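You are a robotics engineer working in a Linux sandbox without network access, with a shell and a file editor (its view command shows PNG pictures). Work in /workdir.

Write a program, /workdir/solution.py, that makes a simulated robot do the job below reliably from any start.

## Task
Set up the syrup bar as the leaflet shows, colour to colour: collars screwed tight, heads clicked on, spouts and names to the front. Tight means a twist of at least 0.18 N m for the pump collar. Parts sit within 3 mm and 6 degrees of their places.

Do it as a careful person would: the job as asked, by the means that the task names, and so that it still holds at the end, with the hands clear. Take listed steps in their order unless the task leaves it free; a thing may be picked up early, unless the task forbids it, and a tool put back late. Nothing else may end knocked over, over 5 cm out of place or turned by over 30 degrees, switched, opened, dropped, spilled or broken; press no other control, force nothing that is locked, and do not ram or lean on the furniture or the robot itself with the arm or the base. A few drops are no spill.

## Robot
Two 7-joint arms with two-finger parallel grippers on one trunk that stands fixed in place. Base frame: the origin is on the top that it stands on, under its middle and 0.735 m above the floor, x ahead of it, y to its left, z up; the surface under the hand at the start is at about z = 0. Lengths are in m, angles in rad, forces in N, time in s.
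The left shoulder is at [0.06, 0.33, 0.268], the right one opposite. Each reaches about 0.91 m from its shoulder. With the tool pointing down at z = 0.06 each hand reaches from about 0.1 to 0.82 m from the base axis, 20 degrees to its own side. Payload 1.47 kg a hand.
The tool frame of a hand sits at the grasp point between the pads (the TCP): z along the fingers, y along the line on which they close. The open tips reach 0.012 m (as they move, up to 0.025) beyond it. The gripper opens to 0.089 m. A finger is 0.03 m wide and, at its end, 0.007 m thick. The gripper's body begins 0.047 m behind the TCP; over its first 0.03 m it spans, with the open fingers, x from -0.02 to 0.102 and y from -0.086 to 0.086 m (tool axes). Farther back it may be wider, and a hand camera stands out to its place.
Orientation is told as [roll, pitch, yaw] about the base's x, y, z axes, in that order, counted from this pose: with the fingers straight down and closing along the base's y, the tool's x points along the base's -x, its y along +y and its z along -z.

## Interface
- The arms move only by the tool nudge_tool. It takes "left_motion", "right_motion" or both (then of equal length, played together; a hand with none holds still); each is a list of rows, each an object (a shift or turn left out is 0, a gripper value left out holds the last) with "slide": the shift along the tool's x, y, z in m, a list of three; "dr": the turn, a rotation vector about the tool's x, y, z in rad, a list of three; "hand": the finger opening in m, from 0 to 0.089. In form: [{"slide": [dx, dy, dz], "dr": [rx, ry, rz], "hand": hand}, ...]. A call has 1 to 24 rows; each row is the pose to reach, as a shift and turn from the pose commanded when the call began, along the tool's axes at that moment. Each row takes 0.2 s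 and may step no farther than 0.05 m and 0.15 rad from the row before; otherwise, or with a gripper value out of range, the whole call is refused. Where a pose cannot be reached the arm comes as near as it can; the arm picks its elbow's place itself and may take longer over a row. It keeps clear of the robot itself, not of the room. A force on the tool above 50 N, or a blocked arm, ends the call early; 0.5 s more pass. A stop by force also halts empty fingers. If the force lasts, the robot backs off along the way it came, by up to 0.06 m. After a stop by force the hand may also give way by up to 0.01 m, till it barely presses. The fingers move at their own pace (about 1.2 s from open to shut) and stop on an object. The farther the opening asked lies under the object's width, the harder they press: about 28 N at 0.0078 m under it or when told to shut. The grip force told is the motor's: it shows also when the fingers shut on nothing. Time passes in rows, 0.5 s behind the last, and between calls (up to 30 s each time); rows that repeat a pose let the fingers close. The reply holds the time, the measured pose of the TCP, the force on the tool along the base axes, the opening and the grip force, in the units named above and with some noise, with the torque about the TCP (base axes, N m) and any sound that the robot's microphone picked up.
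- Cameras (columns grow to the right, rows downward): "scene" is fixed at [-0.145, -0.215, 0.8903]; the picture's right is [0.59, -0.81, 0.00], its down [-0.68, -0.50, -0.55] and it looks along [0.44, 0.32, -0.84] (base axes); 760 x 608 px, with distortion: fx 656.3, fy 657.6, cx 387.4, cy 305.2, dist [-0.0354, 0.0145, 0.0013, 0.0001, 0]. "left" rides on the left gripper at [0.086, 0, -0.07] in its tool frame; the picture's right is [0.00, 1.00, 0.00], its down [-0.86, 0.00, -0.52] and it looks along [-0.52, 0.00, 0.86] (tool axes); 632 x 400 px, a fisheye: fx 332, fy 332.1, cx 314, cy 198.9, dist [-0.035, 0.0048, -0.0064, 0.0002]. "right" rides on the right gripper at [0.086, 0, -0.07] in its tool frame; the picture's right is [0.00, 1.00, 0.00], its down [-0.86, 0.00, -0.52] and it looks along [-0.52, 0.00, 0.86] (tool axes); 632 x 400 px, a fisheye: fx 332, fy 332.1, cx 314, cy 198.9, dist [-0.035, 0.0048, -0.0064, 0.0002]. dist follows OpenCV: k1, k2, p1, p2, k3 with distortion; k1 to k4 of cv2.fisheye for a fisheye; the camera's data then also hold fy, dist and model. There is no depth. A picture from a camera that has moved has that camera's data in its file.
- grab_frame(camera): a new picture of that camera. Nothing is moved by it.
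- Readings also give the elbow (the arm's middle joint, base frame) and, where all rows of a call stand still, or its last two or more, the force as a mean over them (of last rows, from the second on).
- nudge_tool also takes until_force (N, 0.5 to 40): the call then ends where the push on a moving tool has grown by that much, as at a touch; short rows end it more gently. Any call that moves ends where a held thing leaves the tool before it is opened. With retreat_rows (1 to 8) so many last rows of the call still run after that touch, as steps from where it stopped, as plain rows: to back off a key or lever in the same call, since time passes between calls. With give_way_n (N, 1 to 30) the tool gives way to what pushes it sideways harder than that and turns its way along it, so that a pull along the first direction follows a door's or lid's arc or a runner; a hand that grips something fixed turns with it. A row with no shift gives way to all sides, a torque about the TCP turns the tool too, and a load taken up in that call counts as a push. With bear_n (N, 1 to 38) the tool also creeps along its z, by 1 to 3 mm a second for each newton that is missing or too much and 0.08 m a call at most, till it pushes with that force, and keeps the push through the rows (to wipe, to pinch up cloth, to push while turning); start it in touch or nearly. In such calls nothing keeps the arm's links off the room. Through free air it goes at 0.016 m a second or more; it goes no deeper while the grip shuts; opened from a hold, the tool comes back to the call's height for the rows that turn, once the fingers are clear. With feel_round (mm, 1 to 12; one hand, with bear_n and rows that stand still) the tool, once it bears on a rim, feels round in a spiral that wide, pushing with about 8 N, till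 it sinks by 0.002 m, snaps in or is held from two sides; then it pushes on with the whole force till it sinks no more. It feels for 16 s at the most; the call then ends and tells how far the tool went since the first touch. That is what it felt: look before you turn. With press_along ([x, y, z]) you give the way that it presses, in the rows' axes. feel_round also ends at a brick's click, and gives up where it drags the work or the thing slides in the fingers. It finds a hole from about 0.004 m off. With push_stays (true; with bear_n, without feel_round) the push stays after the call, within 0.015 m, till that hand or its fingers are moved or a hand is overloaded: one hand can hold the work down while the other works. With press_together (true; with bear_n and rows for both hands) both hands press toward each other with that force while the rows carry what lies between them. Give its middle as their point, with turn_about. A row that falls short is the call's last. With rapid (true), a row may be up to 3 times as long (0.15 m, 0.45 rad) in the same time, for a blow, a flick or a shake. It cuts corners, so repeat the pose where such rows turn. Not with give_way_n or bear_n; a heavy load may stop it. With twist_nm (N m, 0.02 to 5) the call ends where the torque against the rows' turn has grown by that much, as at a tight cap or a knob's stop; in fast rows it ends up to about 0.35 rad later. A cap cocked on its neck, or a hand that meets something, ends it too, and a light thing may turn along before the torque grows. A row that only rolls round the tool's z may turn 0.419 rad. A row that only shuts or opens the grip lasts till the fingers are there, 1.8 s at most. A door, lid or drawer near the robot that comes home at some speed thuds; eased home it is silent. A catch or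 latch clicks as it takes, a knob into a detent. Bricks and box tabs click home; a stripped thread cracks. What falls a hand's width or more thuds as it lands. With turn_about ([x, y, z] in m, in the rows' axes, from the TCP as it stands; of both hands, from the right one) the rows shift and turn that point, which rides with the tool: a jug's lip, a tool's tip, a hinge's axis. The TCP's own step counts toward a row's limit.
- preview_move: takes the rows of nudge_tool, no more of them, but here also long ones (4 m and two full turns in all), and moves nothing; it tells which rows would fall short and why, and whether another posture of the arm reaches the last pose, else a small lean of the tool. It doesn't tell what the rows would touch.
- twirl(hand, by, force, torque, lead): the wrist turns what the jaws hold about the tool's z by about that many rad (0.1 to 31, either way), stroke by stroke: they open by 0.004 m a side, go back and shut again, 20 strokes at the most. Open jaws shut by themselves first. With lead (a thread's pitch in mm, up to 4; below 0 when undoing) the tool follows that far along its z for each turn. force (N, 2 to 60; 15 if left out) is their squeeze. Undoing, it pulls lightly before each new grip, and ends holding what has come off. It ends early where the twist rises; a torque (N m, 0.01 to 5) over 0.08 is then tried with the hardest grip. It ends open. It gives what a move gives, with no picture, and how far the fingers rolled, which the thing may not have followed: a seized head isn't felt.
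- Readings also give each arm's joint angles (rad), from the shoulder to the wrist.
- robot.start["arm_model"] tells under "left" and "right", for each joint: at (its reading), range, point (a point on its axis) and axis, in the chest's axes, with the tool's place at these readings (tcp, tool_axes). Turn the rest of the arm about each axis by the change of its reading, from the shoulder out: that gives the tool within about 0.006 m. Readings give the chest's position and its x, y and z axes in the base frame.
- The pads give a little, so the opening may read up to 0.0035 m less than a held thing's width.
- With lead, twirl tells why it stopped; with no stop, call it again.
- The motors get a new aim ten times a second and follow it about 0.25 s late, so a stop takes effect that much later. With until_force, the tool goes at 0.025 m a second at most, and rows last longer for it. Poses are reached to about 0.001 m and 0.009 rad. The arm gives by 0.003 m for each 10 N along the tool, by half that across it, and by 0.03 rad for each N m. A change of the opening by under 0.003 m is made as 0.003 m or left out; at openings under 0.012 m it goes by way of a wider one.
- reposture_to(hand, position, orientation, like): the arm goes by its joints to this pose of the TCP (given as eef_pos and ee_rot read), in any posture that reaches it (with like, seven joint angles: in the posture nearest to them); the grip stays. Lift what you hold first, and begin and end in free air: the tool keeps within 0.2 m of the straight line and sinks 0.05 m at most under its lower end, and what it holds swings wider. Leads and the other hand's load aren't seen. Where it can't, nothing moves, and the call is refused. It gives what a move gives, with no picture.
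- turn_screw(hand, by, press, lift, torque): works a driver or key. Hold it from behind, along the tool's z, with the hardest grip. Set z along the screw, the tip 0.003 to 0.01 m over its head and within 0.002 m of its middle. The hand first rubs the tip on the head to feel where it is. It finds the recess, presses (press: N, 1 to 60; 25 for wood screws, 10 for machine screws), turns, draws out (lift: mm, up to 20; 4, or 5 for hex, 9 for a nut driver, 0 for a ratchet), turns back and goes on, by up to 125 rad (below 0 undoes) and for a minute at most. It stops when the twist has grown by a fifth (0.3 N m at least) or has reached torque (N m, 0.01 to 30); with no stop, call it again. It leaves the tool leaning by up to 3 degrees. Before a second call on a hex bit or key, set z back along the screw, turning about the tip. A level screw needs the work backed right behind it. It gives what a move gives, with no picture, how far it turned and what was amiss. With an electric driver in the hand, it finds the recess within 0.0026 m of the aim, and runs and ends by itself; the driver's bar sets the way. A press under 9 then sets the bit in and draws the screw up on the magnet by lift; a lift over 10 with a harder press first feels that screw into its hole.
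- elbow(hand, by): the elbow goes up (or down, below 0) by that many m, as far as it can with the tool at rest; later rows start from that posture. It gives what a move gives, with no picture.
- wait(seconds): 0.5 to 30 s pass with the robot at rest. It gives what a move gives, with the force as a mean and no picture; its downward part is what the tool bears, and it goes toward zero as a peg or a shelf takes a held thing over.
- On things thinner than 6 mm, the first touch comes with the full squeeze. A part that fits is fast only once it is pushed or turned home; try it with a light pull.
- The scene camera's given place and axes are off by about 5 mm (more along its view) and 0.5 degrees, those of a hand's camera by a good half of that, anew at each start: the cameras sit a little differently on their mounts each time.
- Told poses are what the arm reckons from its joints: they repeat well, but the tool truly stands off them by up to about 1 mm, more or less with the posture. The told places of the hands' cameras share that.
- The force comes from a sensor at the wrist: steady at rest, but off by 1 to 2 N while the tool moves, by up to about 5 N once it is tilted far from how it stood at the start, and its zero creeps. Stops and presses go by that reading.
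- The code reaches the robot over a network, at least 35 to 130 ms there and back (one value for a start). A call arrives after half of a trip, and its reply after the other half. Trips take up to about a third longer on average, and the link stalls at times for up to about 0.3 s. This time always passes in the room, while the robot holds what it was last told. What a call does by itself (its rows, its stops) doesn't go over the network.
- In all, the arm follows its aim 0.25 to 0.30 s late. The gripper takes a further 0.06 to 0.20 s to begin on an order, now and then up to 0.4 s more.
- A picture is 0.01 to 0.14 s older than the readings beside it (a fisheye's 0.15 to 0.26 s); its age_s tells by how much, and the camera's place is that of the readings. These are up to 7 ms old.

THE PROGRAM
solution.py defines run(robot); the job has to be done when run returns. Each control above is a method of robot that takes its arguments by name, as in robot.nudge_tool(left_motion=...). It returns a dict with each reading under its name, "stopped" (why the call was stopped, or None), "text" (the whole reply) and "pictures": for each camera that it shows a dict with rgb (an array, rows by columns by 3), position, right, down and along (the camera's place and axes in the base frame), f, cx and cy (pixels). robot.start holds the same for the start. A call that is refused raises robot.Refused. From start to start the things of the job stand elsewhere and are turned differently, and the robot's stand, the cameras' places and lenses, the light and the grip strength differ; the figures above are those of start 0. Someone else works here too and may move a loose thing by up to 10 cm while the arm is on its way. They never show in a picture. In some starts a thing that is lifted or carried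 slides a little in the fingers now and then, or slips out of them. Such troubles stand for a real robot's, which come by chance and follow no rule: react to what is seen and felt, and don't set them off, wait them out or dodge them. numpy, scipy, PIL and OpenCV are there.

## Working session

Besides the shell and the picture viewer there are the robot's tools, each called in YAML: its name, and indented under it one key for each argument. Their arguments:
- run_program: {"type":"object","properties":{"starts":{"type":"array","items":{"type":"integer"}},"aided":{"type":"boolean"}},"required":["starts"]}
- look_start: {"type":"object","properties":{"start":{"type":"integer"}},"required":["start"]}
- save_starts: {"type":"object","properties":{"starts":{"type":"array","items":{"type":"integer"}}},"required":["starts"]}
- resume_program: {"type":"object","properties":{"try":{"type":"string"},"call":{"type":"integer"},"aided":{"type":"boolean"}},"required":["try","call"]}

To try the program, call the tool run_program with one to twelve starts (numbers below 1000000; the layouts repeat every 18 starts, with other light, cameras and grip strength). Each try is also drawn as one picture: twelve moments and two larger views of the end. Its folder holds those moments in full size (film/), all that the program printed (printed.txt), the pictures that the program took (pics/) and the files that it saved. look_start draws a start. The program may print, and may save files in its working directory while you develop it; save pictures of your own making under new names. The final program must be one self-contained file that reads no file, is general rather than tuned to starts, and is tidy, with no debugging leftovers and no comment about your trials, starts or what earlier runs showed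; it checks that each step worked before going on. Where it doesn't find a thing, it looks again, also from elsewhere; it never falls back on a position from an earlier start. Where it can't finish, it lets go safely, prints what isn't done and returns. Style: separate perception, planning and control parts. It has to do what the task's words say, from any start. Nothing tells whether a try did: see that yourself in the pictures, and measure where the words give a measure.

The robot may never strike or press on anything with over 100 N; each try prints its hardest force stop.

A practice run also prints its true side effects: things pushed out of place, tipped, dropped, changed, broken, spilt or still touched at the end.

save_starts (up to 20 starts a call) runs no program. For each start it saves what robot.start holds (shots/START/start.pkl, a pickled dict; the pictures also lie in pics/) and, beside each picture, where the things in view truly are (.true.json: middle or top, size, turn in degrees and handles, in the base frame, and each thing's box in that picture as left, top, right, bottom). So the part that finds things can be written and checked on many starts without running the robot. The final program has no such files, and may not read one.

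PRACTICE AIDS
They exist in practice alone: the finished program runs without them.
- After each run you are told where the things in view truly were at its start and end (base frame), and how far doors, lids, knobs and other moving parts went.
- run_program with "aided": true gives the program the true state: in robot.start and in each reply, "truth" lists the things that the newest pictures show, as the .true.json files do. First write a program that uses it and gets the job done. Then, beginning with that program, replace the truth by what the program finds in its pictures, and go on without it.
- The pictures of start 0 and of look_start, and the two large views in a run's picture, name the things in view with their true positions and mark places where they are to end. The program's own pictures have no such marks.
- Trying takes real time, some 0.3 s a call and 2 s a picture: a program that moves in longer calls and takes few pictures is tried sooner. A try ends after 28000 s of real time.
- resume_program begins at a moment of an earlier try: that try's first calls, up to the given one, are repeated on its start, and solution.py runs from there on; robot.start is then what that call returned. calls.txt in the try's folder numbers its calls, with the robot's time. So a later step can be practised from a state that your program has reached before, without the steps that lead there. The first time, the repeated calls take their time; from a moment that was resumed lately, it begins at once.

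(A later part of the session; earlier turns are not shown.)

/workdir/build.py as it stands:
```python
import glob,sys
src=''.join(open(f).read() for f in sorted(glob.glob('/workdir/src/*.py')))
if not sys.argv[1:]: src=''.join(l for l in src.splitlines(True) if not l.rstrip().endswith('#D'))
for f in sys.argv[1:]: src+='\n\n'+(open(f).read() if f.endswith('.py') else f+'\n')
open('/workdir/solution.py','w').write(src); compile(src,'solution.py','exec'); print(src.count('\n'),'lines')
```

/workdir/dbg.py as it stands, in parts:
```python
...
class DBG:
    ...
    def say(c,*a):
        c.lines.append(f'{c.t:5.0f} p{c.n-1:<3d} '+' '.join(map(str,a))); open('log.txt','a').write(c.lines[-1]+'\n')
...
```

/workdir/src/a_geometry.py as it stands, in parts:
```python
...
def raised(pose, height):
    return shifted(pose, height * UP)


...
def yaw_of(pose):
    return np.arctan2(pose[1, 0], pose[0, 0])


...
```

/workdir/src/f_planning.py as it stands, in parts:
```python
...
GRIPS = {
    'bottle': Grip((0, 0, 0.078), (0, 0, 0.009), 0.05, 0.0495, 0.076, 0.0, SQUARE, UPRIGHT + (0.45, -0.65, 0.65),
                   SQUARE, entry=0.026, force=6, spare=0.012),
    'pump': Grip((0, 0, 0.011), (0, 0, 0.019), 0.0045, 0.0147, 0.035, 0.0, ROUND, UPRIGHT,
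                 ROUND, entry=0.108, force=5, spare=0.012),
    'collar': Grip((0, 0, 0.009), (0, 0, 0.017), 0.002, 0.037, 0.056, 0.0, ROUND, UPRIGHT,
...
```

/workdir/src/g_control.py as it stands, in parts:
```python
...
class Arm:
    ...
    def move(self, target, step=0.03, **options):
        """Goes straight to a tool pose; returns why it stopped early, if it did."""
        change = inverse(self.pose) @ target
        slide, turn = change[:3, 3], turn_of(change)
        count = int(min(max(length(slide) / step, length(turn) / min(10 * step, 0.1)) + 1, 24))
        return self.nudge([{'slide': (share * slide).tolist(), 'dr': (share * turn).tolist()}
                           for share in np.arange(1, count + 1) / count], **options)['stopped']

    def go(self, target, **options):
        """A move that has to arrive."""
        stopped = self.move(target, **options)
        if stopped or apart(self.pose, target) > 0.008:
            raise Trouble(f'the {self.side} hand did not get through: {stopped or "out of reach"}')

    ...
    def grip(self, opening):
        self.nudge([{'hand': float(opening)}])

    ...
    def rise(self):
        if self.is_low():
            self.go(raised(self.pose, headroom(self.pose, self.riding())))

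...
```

```bash
cd /workdir; cat > exp1.py <<'E'
DBG.STOP=22; _did=set()
def _picked(arm):
    S=DBG.job.scene; p=arm.hold.part; c=S.caddy.pose
    if not (-1.8<yaw_of(c)<.35 and c[1,3]>.08) or p.colour!='green' or p in _did: return
    _did.add(p); tool=arm.hold.way_back[1]; g=GRIPS[p.kind]; d=dict(bottle=.015,pump=.023,collar=.01,head=.01,card=.008)[p.kind]
    arm.move(raised(tool,.02),step=.01); arm.move(tool,step=.003); arm.grip(g.opening); arm.move(raised(tool,d)); arm.grip(g.squeeze)
    arm.go(raised(arm.pose,.03),step=.006); arm.rise(); DBG.say('INJECT',p,d,arm.gap)
DBG.picked=_picked
E
python3 build.py dbg.py exp1.py
```

```text
1981 lines
```

run_program:
  starts: [121,131,151,162,165,168,169,170,174,176,177,179]
  aided: true

```text
start 121: the program ran to its end; ended at 1439 s after 790 calls; force stops 0; side effects: none; picture: runs/023_start121/film.png
truly, at the start (base frame, m): syrup caddy middle [0.32, 0.038, 0.02], turned 9.0 degrees; yellow syrup bottle middle [0.173, 0.236, 0.061], turned 159.0 degrees; yellow syrup pump middle [0.401, 0.267, 0.088], turned -110.0 degrees; yellow name card middle [0.419, -0.199, 0.028], turned -91.0 degrees; red syrup bottle middle [0.558, 0.338, 0.061], turned 87.0 degrees; red syrup pump middle [0.443, 0.384, 0.088], turned -110.0 degrees; red name card middle [0.417, -0.279, 0.028], turned -91.0 degrees; green syrup bottle middle [0.37, 0.178, 0.061], turned 133.0 degrees; green syrup pump middle [0.422, 0.325, 0.088], turned -110.0 degrees; green name card middle [0.421, -0.119, 0.028], turned -91.0 degrees; pump collar middle [0.123, 0.013, 0.009], turned -95.0 degrees; yellow pump head middle [0.348, -0.262, 0.012], turned -106.0 degrees; pump collar middle [0.183, -0.165, 0.009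], turned -128.0 degrees; red pump head middle [0.352, -0.099, 0.012], turned -94.0 degrees; pump collar middle [0.201, -0.293, 0.009], turned -131.0 degrees; green pump head middle [0.239, -0.096, 0.012], turned -65.0 degrees
truly, at the end (base frame, m): syrup caddy middle [0.32, 0.038, 0.02], turned 9.0 degrees; yellow syrup bottle middle [0.239, 0.044, 0.075], turned 10.0 degrees; yellow syrup pump middle [0.239, 0.044, 0.104], turned -157.0 degrees; yellow name card middle [0.247, -0.011, 0.047], turned 9.0 degrees; red syrup bottle middle [0.318, 0.057, 0.075], turned 99.0 degrees; red syrup pump middle [0.318, 0.057, 0.104], turned -159.0 degrees; red name card middle [0.326, 0.002, 0.047], turned 9.0 degrees; green syrup bottle middle [0.397, 0.068, 0.075], turned 100.0 degrees; green syrup pump middle [0.397, 0.067, 0.104], turned -91.0 degrees; green name card middle [0.405, 0.014, 0.047], turned 9.0 degrees; pump collar middle [0.318, 0.057, 0.132], turned -124.0 degrees; yellow pump head middle [0.241, 0.028, 0.18], turned 9.0 degrees; pump collar middle [0.239, 0.044, 0.132], turned -99.0 degrees; red pump head middle [0.32, 0.041, 0.18], turned 9.0 degrees; pump collar middle [0.397, 0.068, 0.132], turned -42.0 degrees; green pump head middle [0.399, 0.052, 0.18], turned 9.0 degrees
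Trouble: the yellow bottle seems to have slipped in the fingers
Trouble: not where it was: yellow collar
Trouble: the green collar seems to have slipped in the fingers
Trouble: the green collar does not go in
Trouble: the green collar does not go in
Trouble: the red card seems to have slipped in the fingers
The syrup bar is set up.
done 15 pictures 153 cpu 71

start 131: the program ran to its end; ended at 1528 s after 872 calls; force stops 0; side effects: none; picture: runs/023_start131/film.png
truly, at the start (base frame, m): syrup caddy middle [0.262, 0.148, 0.02], turned 169.0 degrees; yellow syrup bottle middle [0.266, 0.473, 0.061], turned -173.0 degrees; yellow syrup pump middle [0.401, 0.292, 0.088], turned -64.0 degrees; yellow name card middle [0.474, -0.219, 0.028], turned -111.0 degrees; red syrup bottle middle [0.383, 0.509, 0.061], turned 25.0 degrees; red syrup pump middle [0.348, 0.404, 0.088], turned -64.0 degrees; red name card middle [0.445, -0.293, 0.028], turned -111.0 degrees; green syrup bottle middle [0.163, -0.051, 0.061], turned -8.0 degrees; green syrup pump middle [0.375, 0.348, 0.088], turned -64.0 degrees; green name card middle [0.503, -0.144, 0.028], turned -111.0 degrees; pump collar middle [0.312, -0.097, 0.009], turned -99.0 degrees; yellow pump head middle [0.284, -0.236, 0.012], turned -80.0 degrees; pump collar middle [0.172, -0.143, 0.009], turned -40.0 degrees; red pump head middle [0.382, -0.011, 0.012], turned 177.0 degrees; pump collar middle [0.17, -0.221, 0.009], turned -125.0 degrees; green pump head middle [0.292, -0.165, 0.012], turned -94.0 degrees
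truly, at the end (base frame, m): syrup caddy middle [0.241, 0.109, 0.02], turned 169.0 degrees; yellow syrup bottle middle [0.316, 0.076, 0.075], turned 170.0 degrees; yellow syrup pump middle [0.316, 0.077, 0.104], turned -112.0 degrees; yellow name card middle [0.474, -0.219, 0.028], turned -111.0 degrees; red syrup bottle middle [0.238, 0.091, 0.075], turned -10.0 degrees; red syrup pump middle [0.237, 0.091, 0.104], turned -111.0 degrees; red name card middle [0.445, -0.293, 0.028], turned -111.0 degrees; green syrup bottle middle [0.16, 0.106, 0.075], turned -11.0 degrees; green syrup pump middle [0.159, 0.105, 0.104], turned -141.0 degrees; green name card middle [0.503, -0.144, 0.028], turned -111.0 degrees; pump collar middle [0.205, 0.038, 0.018], turned -119.0 degrees; yellow pump head middle [0.284, -0.236, 0.012], turned -80.0 degrees; pump collar middle [0.238, 0.091, 0.132], turned 4.0 degrees; red pump head middle [0.382, -0.011, 0.012], turned 177.0 degrees; pump collar middle [0.16, 0.106, 0.132], turned 150.0 degrees; green pump head middle [0.292, -0.165, 0.012], turned -94.0 degrees
Trouble: the right arm was stopped: stopped (right hand): the held thing left the tool; the commanded pose is now the measured one
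Trouble: the green collar seems to have slipped in the fingers
Trouble: not where it was: yellow collar
Trouble: the green collar does not go in
Trouble: the green collar seems to have slipped in the fingers
Trouble: the green collar seems to have slipped in the fingers
Trouble: the green collar does not go in
Trouble: not where it was: yellow collar
Trouble: out of sight or reach: yellow collar
Trouble: out of sight or reach: yellow collar
Trouble: not where it was: yellow collar
Trouble: out of sight or reach: yellow collar
Trouble: out of sight or reach: yellow collar
Trouble: not where it was: yellow collar
Trouble: out of sight or reach: yellow collar
Trouble: out of sight or reach: yellow collar
Trouble: out of sight or reach: yellow collar
Trouble: out of sight or reach: yellow collar
Trouble: out of sight or reach: yellow collar
Trouble: not where it was: yellow collar
Giving up: the next part could not be fitted
Not done: yellow collar, yellow head, red head, green head, yellow card, red card, green card
done 8 pictures 178 cpu 112

start 151: the program ran to its end; ended at 1549 s after 823 calls; force stops 0; side effects: none; picture: runs/023_start151/film.png
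truly, at the start (base frame, m): syrup caddy middle [0.232, 0.178, 0.02], turned -172.0 degrees; yellow syrup bottle middle [0.068, 0.465, 0.061], turned 132.0 degrees; yellow syrup pump middle [0.403, 0.315, 0.088], turned -94.0 degrees; yellow name card middle [0.395, -0.065, 0.028], turned -91.0 degrees; red syrup bottle middle [0.277, 0.338, 0.061], turned -45.0 degrees; red syrup pump middle [0.412, 0.439, 0.088], turned -94.0 degrees; red name card middle [0.395, -0.145, 0.028], turned -91.0 degrees; green syrup bottle middle [0.348, 0.609, 0.061], turned -79.0 degrees; green syrup pump middle [0.408, 0.377, 0.088], turned -94.0 degrees; green name card middle [0.396, 0.015, 0.028], turned -91.0 degrees; pump collar middle [0.213, 0.052, 0.009], turned -113.0 degrees; yellow pump head middle [0.178, -0.181, 0.012], turned -89.0 degrees; pump collar middle [0.205, -0.044, 0.009], turned -80.0 degrees; red pump head middle [0.307, 0.013, 0.012], turned -107.0 degrees; pump collar middle [0.133, -0.044, 0.009], turned -79.0 degrees; green pump head middle [0.317, -0.125, 0.012], turned -108.0 degrees
truly, at the end (base frame, m): syrup caddy middle [0.27, 0.179, 0.02], turned 161.0 degrees; yellow syrup bottle middle [0.34, 0.136, 0.075], turned 73.0 degrees; yellow syrup pump middle [0.34, 0.136, 0.104], turned -84.0 degrees; yellow name card middle [0.358, 0.189, 0.047], turned 162.0 degrees; red syrup bottle middle [0.264, 0.161, 0.075], turned 162.0 degrees; red syrup pump middle [0.264, 0.161, 0.104], turned -111.0 degrees; red name card middle [0.283, 0.215, 0.047], turned 161.0 degrees; green syrup bottle middle [0.188, 0.188, 0.075], turned 162.0 degrees; green syrup pump middle [0.188, 0.187, 0.104], turned -146.0 degrees; green name card middle [0.207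, 0.241, 0.047], turned 162.0 degrees; pump collar middle [0.34, 0.136, 0.132], turned -108.0 degrees; yellow pump head middle [0.345, 0.151, 0.181], turned 161.0 degrees; pump collar middle [0.188, 0.188, 0.132], turned -70.0 degrees; red pump head middle [0.269, 0.176, 0.181], turned 162.0 degrees; pump collar middle [0.264, 0.161, 0.132], turned -77.0 degrees; green pump head middle [0.193, 0.202, 0.18], turned 162.0 degrees
Trouble: the right hand did not get through: out of reach
Trouble: the left hand did not get through: out of reach
Trouble: the green bottle seems to have slipped in the fingers
Trouble: the red pump seems to have slipped in the fingers
Trouble: the yellow pump seems to have slipped in the fingers
Trouble: the green pump seems to have slipped in the fingers
Trouble: the yellow card does not go in
Trouble: the green card does not go in
The syrup bar is set up.
done 15 pictures 172 cpu 132

start 162: the program ran to its end; ended at 1284 s after 692 calls; force stops 0; side effects: none; picture: runs/023_start162/film.png
truly, at the start (base frame, m): syrup caddy middle [0.276, 0.207, 0.02], turned 170.0 degrees; yellow syrup bottle middle [0.182, 0.338, 0.061], turned 73.0 degrees; yellow syrup pump middle [0.493, 0.362, 0.088], turned -88.0 degrees; yellow name card middle [0.436, -0.086, 0.028], turned -86.0 degrees; red syrup bottle middle [0.254, 0.513, 0.061], turned 59.0 degrees; red syrup pump middle [0.489, 0.486, 0.088], turned -88.0 degrees; red name card middle [0.441, -0.166, 0.028], turned -86.0 degrees; green syrup bottle middle [0.32, 0.335, 0.061], turned 160.0 degrees; green syrup pump middle [0.491, 0.424, 0.088], turned -88.0 degrees; green name card middle [0.431, -0.006, 0.028], turned -86.0 degrees; pump collar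 middle [0.238, 0.072, 0.009], turned -92.0 degrees; yellow pump head middle [0.338, -0.161, 0.012], turned -68.0 degrees; pump collar middle [0.173, -0.076, 0.009], turned 101.0 degrees; red pump head middle [0.354, 0.066, 0.012], turned 37.0 degrees; pump collar middle [0.205, -0.183, 0.009], turned -81.0 degrees; green pump head middle [0.314, -0.032, 0.012], turned -76.0 degrees
truly, at the end (base frame, m): syrup caddy middle [0.31, 0.208, 0.02], turned 169.0 degrees; yellow syrup bottle middle [0.386, 0.174, 0.075], turned 79.0 degrees; yellow syrup pump middle [0.386, 0.174, 0.104], turned 169.0 degrees; yellow name card middle [0.397, 0.23, 0.047], turned 169.0 degrees; red syrup bottle middle [0.307, 0.189, 0.075], turned -101.0 degrees; red syrup pump middle [0.307, 0.188, 0.104], turned -160.0 degrees; red name card middle [0.318, 0.243, 0.047], turned 169.0 degrees; green syrup bottle middle [0.229, 0.204, 0.075], turned 169.0 degrees; green syrup pump middle [0.229, 0.204, 0.104], turned 175.0 degrees; green name card middle [0.24, 0.26, 0.047], turned 169.0 degrees; pump collar middle [0.229, 0.204, 0.132], turned -76.0 degrees; yellow pump head middle [0.389, 0.19, 0.18], turned 171.0 degrees; pump collar middle [0.307, 0.189, 0.132], turned 138.0 degrees; red pump head middle [0.311, 0.204, 0.18], turned 168.0 degrees; pump collar middle [0.386, 0.174, 0.132], turned -42.0 degrees; green pump head middle [0.232, 0.22, 0.18], turned 170.0 degrees
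Trouble: the left hand did not get through: out of reach
Trouble: the yellow pump seems to have slipped in the fingers
Trouble: the yellow pump seems to have slipped in the fingers
Trouble: the green pump seems to have slipped in the fingers
Trouble: the red card seems to have slipped in the fingers
Trouble: the red card does not go in
The syrup bar is set up.
done 15 pictures 145 cpu 77

start 165: the program ran to its end; ended at 1459 s after 765 calls; force stops 1, the hardest at 50 N; side effects: none; picture: runs/023_start165/film.png
truly, at the start (base frame, m): syrup caddy middle [0.417, 0.164, 0.02], turned -82.0 degrees; yellow syrup bottle middle [0.196, 0.308, 0.061], turned -9.0 degrees; yellow syrup pump middle [0.401, 0.359, 0.088], turned -110.0 degrees; yellow name card middle [0.423, -0.155, 0.028], turned -96.0 degrees; red syrup bottle middle [0.278, 0.513, 0.061], turned -34.0 degrees; red syrup pump middle [0.444, 0.476, 0.088], turned -110.0 degrees; red name card middle [0.415, -0.234, 0.028], turned -96.0 degrees; green syrup bottle middle [0.211, 0.151, 0.061], turned 81.0 degrees; green syrup pump middle [0.423, 0.418, 0.088], turned -110.0 degrees; green name card middle [0.432, -0.075, 0.028], turned -96.0 degrees; pump collar middle [0.243, 0.016, 0.009], turned -16.0 degrees; yellow pump head middle [0.28, -0.096, 0.012], turned -21.0 degrees; pump collar middle [0.17, -0.027, 0.009], turned 99.0 degrees; red pump head middle [0.331, -0.029, 0.012], turned -108.0 degrees; pump collar middle [0.16, -0.149, 0.009], turned -104.0 degrees; green pump head middle [0.351, -0.103, 0.012], turned -82.0 degrees
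truly, at the end (base frame, m): syrup caddy middle [0.417, 0.164, 0.02], turned -82.0 degrees; yellow syrup bottle middle [0.424, 0.245, 0.075], turned -81.0 degrees; yellow syrup pump middle [0.425, 0.245, 0.104], turned -71.0 degrees; yellow name card middle [0.369, 0.239, 0.047], turned -82.0 degrees; red syrup bottle middle [0.436, 0.166, 0.075], turned -81.0 degrees; red syrup pump middle [0.435, 0.167, 0.104], turned -160.0 degrees; red name card middle [0.378, 0.158, 0.047], turned -82.0 degrees; green syrup bottle middle [0.446, 0.087, 0.075], turned 99.0 degrees; green syrup pump middle [0.446, 0.087, 0.104], turned -156.0 degrees; green name card middle [0.39, 0.079, 0.047], turned -82.0 degrees; pump collar middle [0.436, 0.166, 0.132], turned 14.0 degrees; yellow pump head middle [0.409, 0.243, 0.18], turned -83.0 degrees; pump collar middle [0.446, 0.087, 0.132], turned -176.0 degrees; red pump head middle [0.419, 0.165, 0.18], turned -83.0 degrees; pump collar middle [0.424, 0.245, 0.132], turned -49.0 degrees; green pump head middle [0.431, 0.086, 0.18], turned -85.0 degrees
Trouble: the green bottle seems to have slipped in the fingers
Trouble: the yellow pump seems to have slipped in the fingers
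Trouble: the green pump seems to have slipped in the fingers
Trouble: the green collar seems to have slipped in the fingers
Trouble: the green collar did not come tight
Trouble: not where it was: green head
Trouble: the green head seems to have slipped in the fingers
Trouble: the green card seems to have slipped in the fingers
Trouble: the yellow card does not go in
The syrup bar is set up.
done 15 pictures 152 cpu 70

start 168: the program ran to its end; ended at 1292 s after 670 calls; force stops 0; side effects: none; picture: runs/023_start168/film.png
truly, at the start (base frame, m): syrup caddy middle [0.386, 0.176, 0.02], turned -86.0 degrees; yellow syrup bottle middle [0.214, 0.212, 0.061], turned -67.0 degrees; yellow syrup pump middle [0.469, 0.396, 0.088], turned -99.0 degrees; yellow name card middle [0.44, -0.103, 0.028], turned -97.0 degrees; red syrup bottle middle [0.37, 0.649, 0.061], turned 130.0 degrees; red syrup pump middle [0.489, 0.518, 0.088], turned -99.0 degrees; red name card middle [0.43, -0.182, 0.028], turned -97.0 degrees; green syrup bottle middle [0.23, 0.094, 0.061], turned 8.0 degrees; green syrup pump middle [0.479, 0.457, 0.088], turned -99.0 degrees; green name card middle [0.45, -0.023, 0.028], turned -97.0 degrees; pump collar middle [0.214, 0.019, 0.009], turned -99.0 degrees; yellow pump head middle [0.256, -0.125, 0.012], turned -86.0 degrees; pump collar middle [0.216, -0.062, 0.009], turned -76.0 degrees; red pump head middle [0.354, -0.007, 0.012], turned -86.0 degrees; pump collar middle [0.271, -0.181, 0.009], turned 88.0 degrees; green pump head middle [0.299, -0.07, 0.012], turned -80.0 degrees
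truly, at the end (base frame, m): syrup caddy middle [0.386, 0.176, 0.02], turned -86.0 degrees; yellow syrup bottle middle [0.398, 0.257, 0.075], turned 96.0 degrees; yellow syrup pump middle [0.397, 0.257, 0.104], turned -62.0 degrees; yellow name card middle [0.341, 0.254, 0.047], turned -86.0 degrees; red syrup bottle middle [0.404, 0.178, 0.075], turned 95.0 degrees; red syrup pump middle [0.404, 0.179, 0.104], turned -152.0 degrees; red name card middle [0.347, 0.174, 0.047], turned -86.0 degrees; green syrup bottle middle [0.41, 0.098, 0.075], turned 95.0 degrees; green syrup pump middle [0.41, 0.098, 0.104], turned 177.0 degrees; green name card middle [0.355, 0.095, 0.047], turned -86.0 degrees; pump collar middle [0.398, 0.257, 0.132], turned -73.0 degrees; yellow pump head middle [0.381, 0.257, 0.18], turned -89.0 degrees; pump collar middle [0.41, 0.098, 0.132], turned -118.0 degrees; red pump head middle [0.388, 0.178, 0.18], turned -88.0 degrees; pump collar middle [0.404, 0.178, 0.132], turned 112.0 degrees; green pump head middle [0.394, 0.097, 0.18], turned -86.0 degrees
Trouble: the green bottle seems to have slipped in the fingers
Trouble: the yellow pump seems to have slipped in the fingers
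Trouble: the green pump seems to have slipped in the fingers
Trouble: the green collar seems to have slipped in the fingers
Trouble: the green collar did not come tight
Trouble: the green head seems to have slipped in the fingers
Trouble: the green card seems to have slipped in the fingers
The syrup bar is set up.
done 15 pictures 137 cpu 66

start 169: the program ran to its end; ended at 1236 s after 618 calls; force stops 0; side effects: none; picture: runs/023_start169/film.png
truly, at the start (base frame, m): syrup caddy middle [0.232, 0.178, 0.02], turned -172.0 degrees; yellow syrup bottle middle [0.068, 0.465, 0.061], turned 132.0 degrees; yellow syrup pump middle [0.403, 0.315, 0.088], turned -94.0 degrees; yellow name card middle [0.395, -0.065, 0.028], turned -91.0 degrees; red syrup bottle middle [0.277, 0.338, 0.061], turned -45.0 degrees; red syrup pump middle [0.412, 0.439, 0.088], turned -94.0 degrees; red name card middle [0.394, -0.145, 0.028], turned -91.0 degrees; green syrup bottle middle [0.349, 0.609, 0.061], turned -79.0 degrees; green syrup pump middle [0.408, 0.377, 0.088], turned -94.0 degrees; green name card middle [0.396, 0.015, 0.028], turned -91.0 degrees; pump collar middle [0.213, 0.052, 0.009], turned -113.0 degrees; yellow pump head middle [0.178, -0.181, 0.012], turned -89.0 degrees; pump collar middle [0.205, -0.044, 0.009], turned -80.0 degrees; red pump head middle [0.307, 0.013, 0.012], turned -107.0 degrees; pump collar middle [0.132, -0.044, 0.009], turned -79.0 degrees; green pump head middle [0.317, -0.125, 0.012], turned -108.0 degrees
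truly, at the end (base frame, m): syrup caddy middle [0.262, 0.155, 0.02], turned 176.0 degrees; yellow syrup bottle middle [0.34, 0.131, 0.075], turned -3.0 degrees; yellow syrup pump middle [0.34, 0.131, 0.104], turned -128.0 degrees; yellow name card middle [0.344, 0.186, 0.047], turned 176.0 degrees; red syrup bottle middle [0.261, 0.137, 0.075], turned -93.0 degrees; red syrup pump middle [0.261, 0.137, 0.104], turned -156.0 degrees; red name card middle [0.264, 0.193, 0.047], turned 176.0 degrees; green syrup bottle middle [0.18, 0.143, 0.075], turned 87.0 degrees; green syrup pump middle [0.18, 0.143, 0.104], turned 170.0 degrees; green name card middle [0.184, 0.198, 0.047], turned 176.0 degrees; pump collar middle [0.261, 0.137, 0.132], turned -98.0 degrees; yellow pump head middle [0.341, 0.147, 0.18], turned 176.0 degrees; pump collar middle [0.18, 0.143, 0.132], turned -62.0 degrees; red pump head middle [0.262, 0.153, 0.18], turned 176.0 degrees; pump collar middle [0.34, 0.131, 0.132], turned -61.0 degrees; green pump head middle [0.181, 0.159, 0.18], turned 176.0 degrees
Trouble: the right hand did not get through: out of reach
The syrup bar is set up.
done 15 pictures 123 cpu 99

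start 170: the program ran to its end; ended at 1507 s after 842 calls; force stops 0; side effects: none; picture: runs/023_start170/film.png
truly, at the start (base frame, m): syrup caddy middle [0.259, 0.145, 0.02], turned 9.0 degrees; yellow syrup bottle middle [0.143, 0.459, 0.061], turned 160.0 degrees; yellow syrup pump middle [0.345, 0.434, 0.088], turned -83.0 degrees; yellow name card middle [0.395, -0.041, 0.028], turned -79.0 degrees; red syrup bottle middle [0.225, 0.263, 0.061], turned 141.0 degrees; red syrup pump middle [0.33, 0.557, 0.088], turned -83.0 degrees; red name card middle [0.41, -0.12, 0.028], turned -79.0 degrees; green syrup bottle middle [0.548, 0.451, 0.061], turned 142.0 degrees; green syrup pump middle [0.338, 0.495, 0.088], turned -83.0 degrees; green name card middle [0.38, 0.037, 0.028], turned -79.0 degrees; pump collar middle [0.162, 0.024, 0.009], turned -63.0 degrees; yellow pump head middle [0.284, -0.142, 0.012], turned -119.0 degrees; pump collar middle [0.116, -0.062, 0.009], turned -56.0 degrees; red pump head middle [0.31, -0.01, 0.012], turned -65.0 degrees; pump collar middle [0.192, -0.097, 0.009], turned 91.0 degrees; green pump head middle [0.305, -0.07, 0.012], turned -98.0 degrees
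truly, at the end (base frame, m): syrup caddy middle [0.259, 0.145, 0.02], turned 9.0 degrees; yellow syrup bottle middle [0.178, 0.151, 0.075], turned 100.0 degrees; yellow syrup pump middle [0.178, 0.151, 0.104], turned 139.0 degrees; yellow name card middle [0.186, 0.096, 0.047], turned 9.0 degrees; red syrup bottle middle [0.257, 0.163, 0.075], turned 100.0 degrees; red syrup pump middle [0.257, 0.162, 0.104], turned -161.0 degrees; red name card middle [0.265, 0.108, 0.047], turned 9.0 degrees; green syrup bottle middle [0.336, 0.175, 0.075], turned 10.0 degrees; green syrup pump middle [0.336, 0.175, 0.104], turned -72.0 degrees; green name card middle [0.344, 0.12, 0.047], turned 8.0 degrees; pump collar middle [0.257, 0.163, 0.132], turned -96.0 degrees; yellow pump head middle [0.181, 0.136, 0.18], turned 10.0 degrees; pump collar middle [0.178, 0.151, 0.132], turned -58.0 degrees; red pump head middle [0.259, 0.147, 0.18], turned 8.0 degrees; pump collar middle [0.336, 0.175, 0.132], turned -155.0 degrees; green pump head middle [0.338, 0.159, 0.18], turned 8.0 degrees
Trouble: the green bottle seems to have slipped in the fingers
Trouble: the yellow bottle is not between the fingers
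Trouble: the green pump seems to have slipped in the fingers
Trouble: the yellow pump seems to have slipped in the fingers
Trouble: the green collar seems to have slipped in the fingers
Trouble: the green collar did not come tight
Trouble: the yellow head does not go in
Trouble: the yellow head seems to have slipped in the fingers
Trouble: the green head seems to have slipped in the fingers
Trouble: the green card seems to have slipped in the fingers
The syrup bar is set up.
done 15 pictures 163 cpu 77

start 174: the program ran to its end; ended at 1303 s after 696 calls; force stops 0; side effects: none; picture: runs/023_start174/film.png
truly, at the start (base frame, m): syrup caddy middle [0.322, 0.123, 0.02], turned -79.0 degrees; yellow syrup bottle middle [0.138, 0.088, 0.061], turned -113.0 degrees; yellow syrup pump middle [0.341, 0.36, 0.088], turned -101.0 degrees; yellow name card middle [0.389, -0.143, 0.028], turned -93.0 degrees; red syrup bottle middle [0.111, 0.198, 0.061], turned -52.0 degrees; red syrup pump middle [0.364, 0.482, 0.088], turned -101.0 degrees; red name card middle [0.385, -0.223, 0.028], turned -93.0 degrees; green syrup bottle middle [0.227, 0.312, 0.061], turned 49.0 degrees; green syrup pump middle [0.352, 0.421, 0.088], turned -101.0 degrees; green name card middle [0.394, -0.064, 0.028], turned -93.0 degrees; pump collar middle [0.192, -0.032, 0.009], turned -109.0 degrees; yellow pump head middle [0.184, -0.118, 0.012], turned -90.0 degrees; pump collar middle [0.084, -0.064, 0.009], turned -84.0 degrees; red pump head middle [0.265, -0.079, 0.012], turned -42.0 degrees; pump collar middle [0.073, -0.131, 0.009], turned -52.0 degrees; green pump head middle [0.261, -0.177, 0.012], turned -111.0 degrees
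truly, at the end (base frame, m): syrup caddy middle [0.322, 0.123, 0.02], turned -79.0 degrees; yellow syrup bottle middle [0.326, 0.204, 0.075], turned -79.0 degrees; yellow syrup pump middle [0.326, 0.204, 0.104], turned -123.0 degrees; yellow name card middle [0.269, 0.195, 0.047], turned -79.0 degrees; red syrup bottle middle [0.34, 0.126, 0.075], turned 11.0 degrees; red syrup pump middle [0.34, 0.126, 0.104], turned -176.0 degrees; red name card middle [0.284, 0.116, 0.047], turned -79.0 degrees; green syrup bottle middle [0.354, 0.048, 0.075], turned 101.0 degrees; green syrup pump middle [0.354, 0.048, 0.104], turned -88.0 degrees; green name card middle [0.299, 0.036, 0.047], turned -80.0 degrees; pump collar middle [0.354, 0.048, 0.132], turned -83.0 degrees; yellow pump head middle [0.31, 0.201, 0.18], turned -79.0 degrees; pump collar middle [0.326, 0.204, 0.132], turned -56.0 degrees; red pump head middle [0.324, 0.123, 0.181], turned -79.0 degrees; pump collar middle [0.34, 0.126, 0.132], turned -51.0 degrees; green pump head middle [0.338, 0.045, 0.18], turned -80.0 degrees
Trouble: the green bottle seems to have slipped in the fingers
Trouble: the green pump seems to have slipped in the fingers
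Trouble: the green collar seems to have slipped in the fingers
Trouble: the green head seems to have slipped in the fingers
Trouble: the green card seems to have slipped in the fingers
The syrup bar is set up.
done 15 pictures 134 cpu 68

start 176: the program ran to its end; ended at 1521 s after 792 calls; force stops 0; side effects: none; picture: runs/023_start176/film.png
truly, at the start (base frame, m): syrup caddy middle [0.313, 0.18, 0.02], turned 126.0 degrees; yellow syrup bottle middle [0.223, 0.363, 0.061], turned -1.0 degrees; yellow syrup pump middle [0.368, 0.392, 0.088], turned -85.0 degrees; yellow name card middle [0.421, -0.127, 0.028], turned -87.0 degrees; red syrup bottle middle [0.119, 0.173, 0.061], turned -153.0 degrees; red syrup pump middle [0.357, 0.515, 0.088], turned -85.0 degrees; red name card middle [0.425, -0.207, 0.028], turned -87.0 degrees; green syrup bottle middle [0.271, 0.586, 0.061], turned 128.0 degrees; green syrup pump middle [0.362, 0.454, 0.088], turned -85.0 degrees; green name card middle [0.418, -0.047, 0.028], turned -87.0 degrees; pump collar middle [0.118, 0.09, 0.009], turned -101.0 degrees; yellow pump head middle [0.348, -0.164, 0.012], turned 127.0 degrees; pump collar middle [0.203, -0.091, 0.009], turned -75.0 degrees; red pump head middle [0.181, -0.012, 0.012], turned -170.0 degrees; pump collar middle [0.271, -0.208, 0.009], turned -118.0 degrees; green pump head middle [0.276, -0.059, 0.012], turned -67.0 degrees
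truly, at the end (base frame, m): syrup caddy middle [0.275, 0.16, 0.02], turned 126.0 degrees; yellow syrup bottle middle [0.308, 0.085, 0.075], turned -144.0 degrees; yellow syrup pump middle [0.308, 0.086, 0.104], turned -140.0 degrees; yellow name card middle [0.351, 0.118, 0.047], turned 126.0 degrees; red syrup bottle middle [0.261, 0.149, 0.075], turned -142.0 degrees; red syrup pump middle [0.261, 0.149, 0.104], turned -166.0 degrees; red name card middle [0.305, 0.183, 0.047], turned 126.0 degrees; green syrup bottle middle [0.214, 0.214, 0.075], turned 37.0 degrees; green syrup pump middle [0.214, 0.215, 0.104], turned 162.0 degrees; green name card middle [0.432, 0.077, 0.002], turned 94.0 degrees; pump collar middle [0.214, 0.214, 0.132], turned -134.0 degrees; yellow pump head middle [0.321, 0.095, 0.18], turned 126.0 degrees; pump collar middle [0.261, 0.149, 0.132], turned -56.0 degrees; red pump head middle [0.273, 0.159, 0.18], turned 127.0 degrees; pump collar middle [0.308, 0.085, 0.132], turned -123.0 degrees; green pump head middle [0.227, 0.224, 0.18], turned 126.0 degrees
Trouble: the right hand did not get through: stopped in row 6 (right hand): the held thing left the tool; the commanded pose is now the measured one
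Trouble: the red bottle seems to have slipped in the fingers
Trouble: the red bottle does not sit well
Trouble: the green pump seems to have slipped in the fingers
Trouble: the left hand did not get through: stopped in row 7 (left hand): the held thing left the tool; the commanded pose is now the measured one
Trouble: out of sight or reach: green card
Trouble: out of sight or reach: green card
Trouble: out of sight or reach: green card
Trouble: out of sight or reach: green card
Trouble: out of sight or reach: green card
Trouble: out of sight or reach: green card
Trouble: out of sight or reach: green card
Trouble: out of sight or reach: green card
Trouble: out of sight or reach: green card
Trouble: out of sight or reach: green card
Trouble: out of sight or reach: green card
Giving up: the next part could not be fitted
Not done: green card
done 14 pictures 156 cpu 86

start 177: the program ran to its end; ended at 1458 s after 812 calls; force stops 0; side effects: none; picture: runs/023_start177/film.png
truly, at the start (base frame, m): syrup caddy middle [0.319, 0.216, 0.02], turned -18.0 degrees; yellow syrup bottle middle [0.263, 0.367, 0.061], turned -1.0 degrees; yellow syrup pump middle [0.353, 0.416, 0.088], turned -90.0 degrees; yellow name card middle [0.448, -0.033, 0.028], turned -78.0 degrees; red syrup bottle middle [0.2, 0.541, 0.061], turned -102.0 degrees; red syrup pump middle [0.352, 0.54, 0.088], turned -90.0 degrees; red name card middle [0.464, -0.111, 0.028], turned -78.0 degrees; green syrup bottle middle [0.412, 0.627, 0.061], turned 28.0 degrees; green syrup pump middle [0.352, 0.478, 0.088], turned -90.0 degrees; green name card middle [0.432, 0.045, 0.028], turned -78.0 degrees; pump collar middle [0.224, 0.026, 0.009], turned -77.0 degrees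; yellow pump head middle [0.263, -0.049, 0.012], turned -67.0 degrees; pump collar middle [0.116, 0.032, 0.009], turned -86.0 degrees; red pump head middle [0.324, 0.068, 0.012], turned -94.0 degrees; pump collar middle [0.16, -0.11, 0.009], turned -59.0 degrees; green pump head middle [0.356, -0.055, 0.012], turned -109.0 degrees
truly, at the end (base frame, m): syrup caddy middle [0.319, 0.216, 0.02], turned -18.0 degrees; yellow syrup bottle middle [0.249, 0.257, 0.075], turned -17.0 degrees; yellow syrup pump middle [0.25, 0.257, 0.104], turned 117.0 degrees; yellow name card middle [0.231, 0.204, 0.047], turned -19.0 degrees; red syrup bottle middle [0.326, 0.233, 0.075], turned 162.0 degrees; red syrup pump middle [0.326, 0.233, 0.104], turned -137.0 degrees; red name card middle [0.307, 0.179, 0.047], turned -18.0 degrees; green syrup bottle middle [0.401, 0.208, 0.075], turned -106.0 degrees; green syrup pump middle [0.401, 0.209, 0.104], turned -73.0 degrees; green name card middle [0.384, 0.155, 0.047], turned -18.0 degrees; pump collar middle [0.401, 0.208, 0.132], turned 9.0 degrees; yellow pump head middle [0.244, 0.242, 0.18], turned -19.0 degrees; pump collar middle [0.249, 0.257, 0.132], turned -141.0 degrees; red pump head middle [0.321, 0.218, 0.18], turned -18.0 degrees; pump collar middle [0.326, 0.233, 0.132], turned 68.0 degrees; green pump head middle [0.396, 0.194, 0.18], turned -18.0 degrees
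Trouble: the green bottle seems to have slipped in the fingers
Trouble: the green pump seems to have slipped in the fingers
Trouble: the yellow pump seems to have slipped in the fingers
Trouble: the yellow pump seems to have slipped in the fingers
Trouble: the yellow pump seems to have slipped in the fingers
Trouble: the green collar seems to have slipped in the fingers
Trouble: the green collar did not come tight
Trouble: the red collar seems to have slipped in the fingers
Trouble: not where it was: green head
Trouble: the green head seems to have slipped in the fingers
Trouble: the red card seems to have slipped in the fingers
Trouble: the yellow card seems to have slipped in the fingers
Trouble: the green card seems to have slipped in the fingers
The syrup bar is set up.
done 15 pictures 170 cpu 76

start 179: the program ran to its end; ended at 1194 s after 620 calls; force stops 0; side effects: none; picture: runs/023_start179/film.png
truly, at the start (base frame, m): syrup caddy middle [0.313, 0.19, 0.02], turned 173.0 degrees; yellow syrup bottle middle [0.156, 0.506, 0.061], turned 29.0 degrees; yellow syrup pump middle [0.386, 0.464, 0.088], turned -86.0 degrees; yellow name card middle [0.435, -0.099, 0.028], turned -85.0 degrees; red syrup bottle middle [0.564, 0.444, 0.061], turned -3.0 degrees; red syrup pump middle [0.377, 0.588, 0.088], turned -86.0 degrees; red name card middle [0.443, -0.179, 0.028], turned -85.0 degrees; green syrup bottle middle [0.397, 0.316, 0.061], turned 96.0 degrees; green syrup pump middle [0.382, 0.526, 0.088], turned -86.0 degrees; green name card middle [0.428, -0.02, 0.028], turned -85.0 degrees; pump collar middle [0.222, 0.046, 0.009], turned 155.0 degrees; yellow pump head middle [0.277, -0.029, 0.012], turned -111.0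 degrees; pump collar middle [0.133, 0.025, 0.009], turned 173.0 degrees; red pump head middle [0.414, 0.061, 0.012], turned -107.0 degrees; pump collar middle [0.183, -0.074, 0.009], turned -73.0 degrees; green pump head middle [0.3, 0.036, 0.012], turned -103.0 degrees
truly, at the end (base frame, m): syrup caddy middle [0.313, 0.189, 0.02], turned 162.0 degrees; yellow syrup bottle middle [0.384, 0.147, 0.075], turned -17.0 degrees; yellow syrup pump middle [0.385, 0.146, 0.104], turned 138.0 degrees; yellow name card middle [0.402, 0.2, 0.047], turned 162.0 degrees; red syrup bottle middle [0.309, 0.172, 0.075], turned -107.0 degrees; red syrup pump middle [0.309, 0.172, 0.104], turned -132.0 degrees; red name card middle [0.325, 0.226, 0.047], turned 162.0 degrees; green syrup bottle middle [0.232, 0.196, 0.075], turned 72.0 degrees; green syrup pump middle [0.233, 0.196, 0.104], turned -162.0 degrees; green name card middle [0.249, 0.25, 0.047], turned 162.0 degrees; pump collar middle [0.384, 0.147, 0.132], turned -169.0 degrees; yellow pump head middle [0.39, 0.161, 0.18], turned 161.0 degrees; pump collar middle [0.309, 0.172, 0.132], turned 146.0 degrees; red pump head middle [0.314, 0.187, 0.18], turned 161.0 degrees; pump collar middle [0.232, 0.196, 0.132], turned -72.0 degrees; green pump head middle [0.237, 0.211, 0.18], turned 163.0 degrees
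Trouble: the yellow pump seems to have slipped in the fingers
Trouble: the yellow pump seems to have slipped in the fingers
Trouble: not where it was: yellow head
The syrup bar is set up.
done 15 pictures 130 cpu 77
```

```bash
cd /workdir && ls && wc -l src/* && ls runs | tail -30
```

```text
base.py
build.py
cal.py
cam.py
dbg.py
dev.py
dv.py
e1.py
e10.py
e11.py
e12.py
e13.py
e14.py
e15.py
e16.py
e17.py
e2.py
e3.py
e4.py
e5.py
e6.py
e7.py
e8.py
e9.py
ed.py
exp1.py
exp2.py
ih.py
ih.sh
ih2.py
k0.py
kin.py
lg
mall.sh
mkroom.py
mock.py
mockx_jitter.py
mockx_tele.py
mont.py
ov.py
pics
room.pkl
runs
shots
solution.py
spheres.py
src
src_018
src_019
st1.py
start0
sv.py
t1.py
t10.py
t11.py
t2.py
t3.py
t4.py
t5.py
t6.py
t7.py
t8.py
t9.py
truth.py
v
x.py
  162 src/a_geometry.py
   98 src/b_shapes.py
  134 src/c_arm.py
  331 src/d_vision.py
  194 src/e_scene.py
  361 src/f_planning.py
  130 src/g_control.py
  294 src/h_hands.py
  186 src/i_job.py
 1890 total
019_start126
019_start127
019_start128
019_start130
019_start131
019_start133
019_start135
019_start136
019_start137
019_start138
019_start140
019_start142
020_start0
021_start0
022_start144
022_start149
022_start151
022_start158
023_start121
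023_start131
023_start151
023_start162
023_start165
023_start168
023_start169
023_start170
023_start174
023_start176
023_start177
023_start179
```

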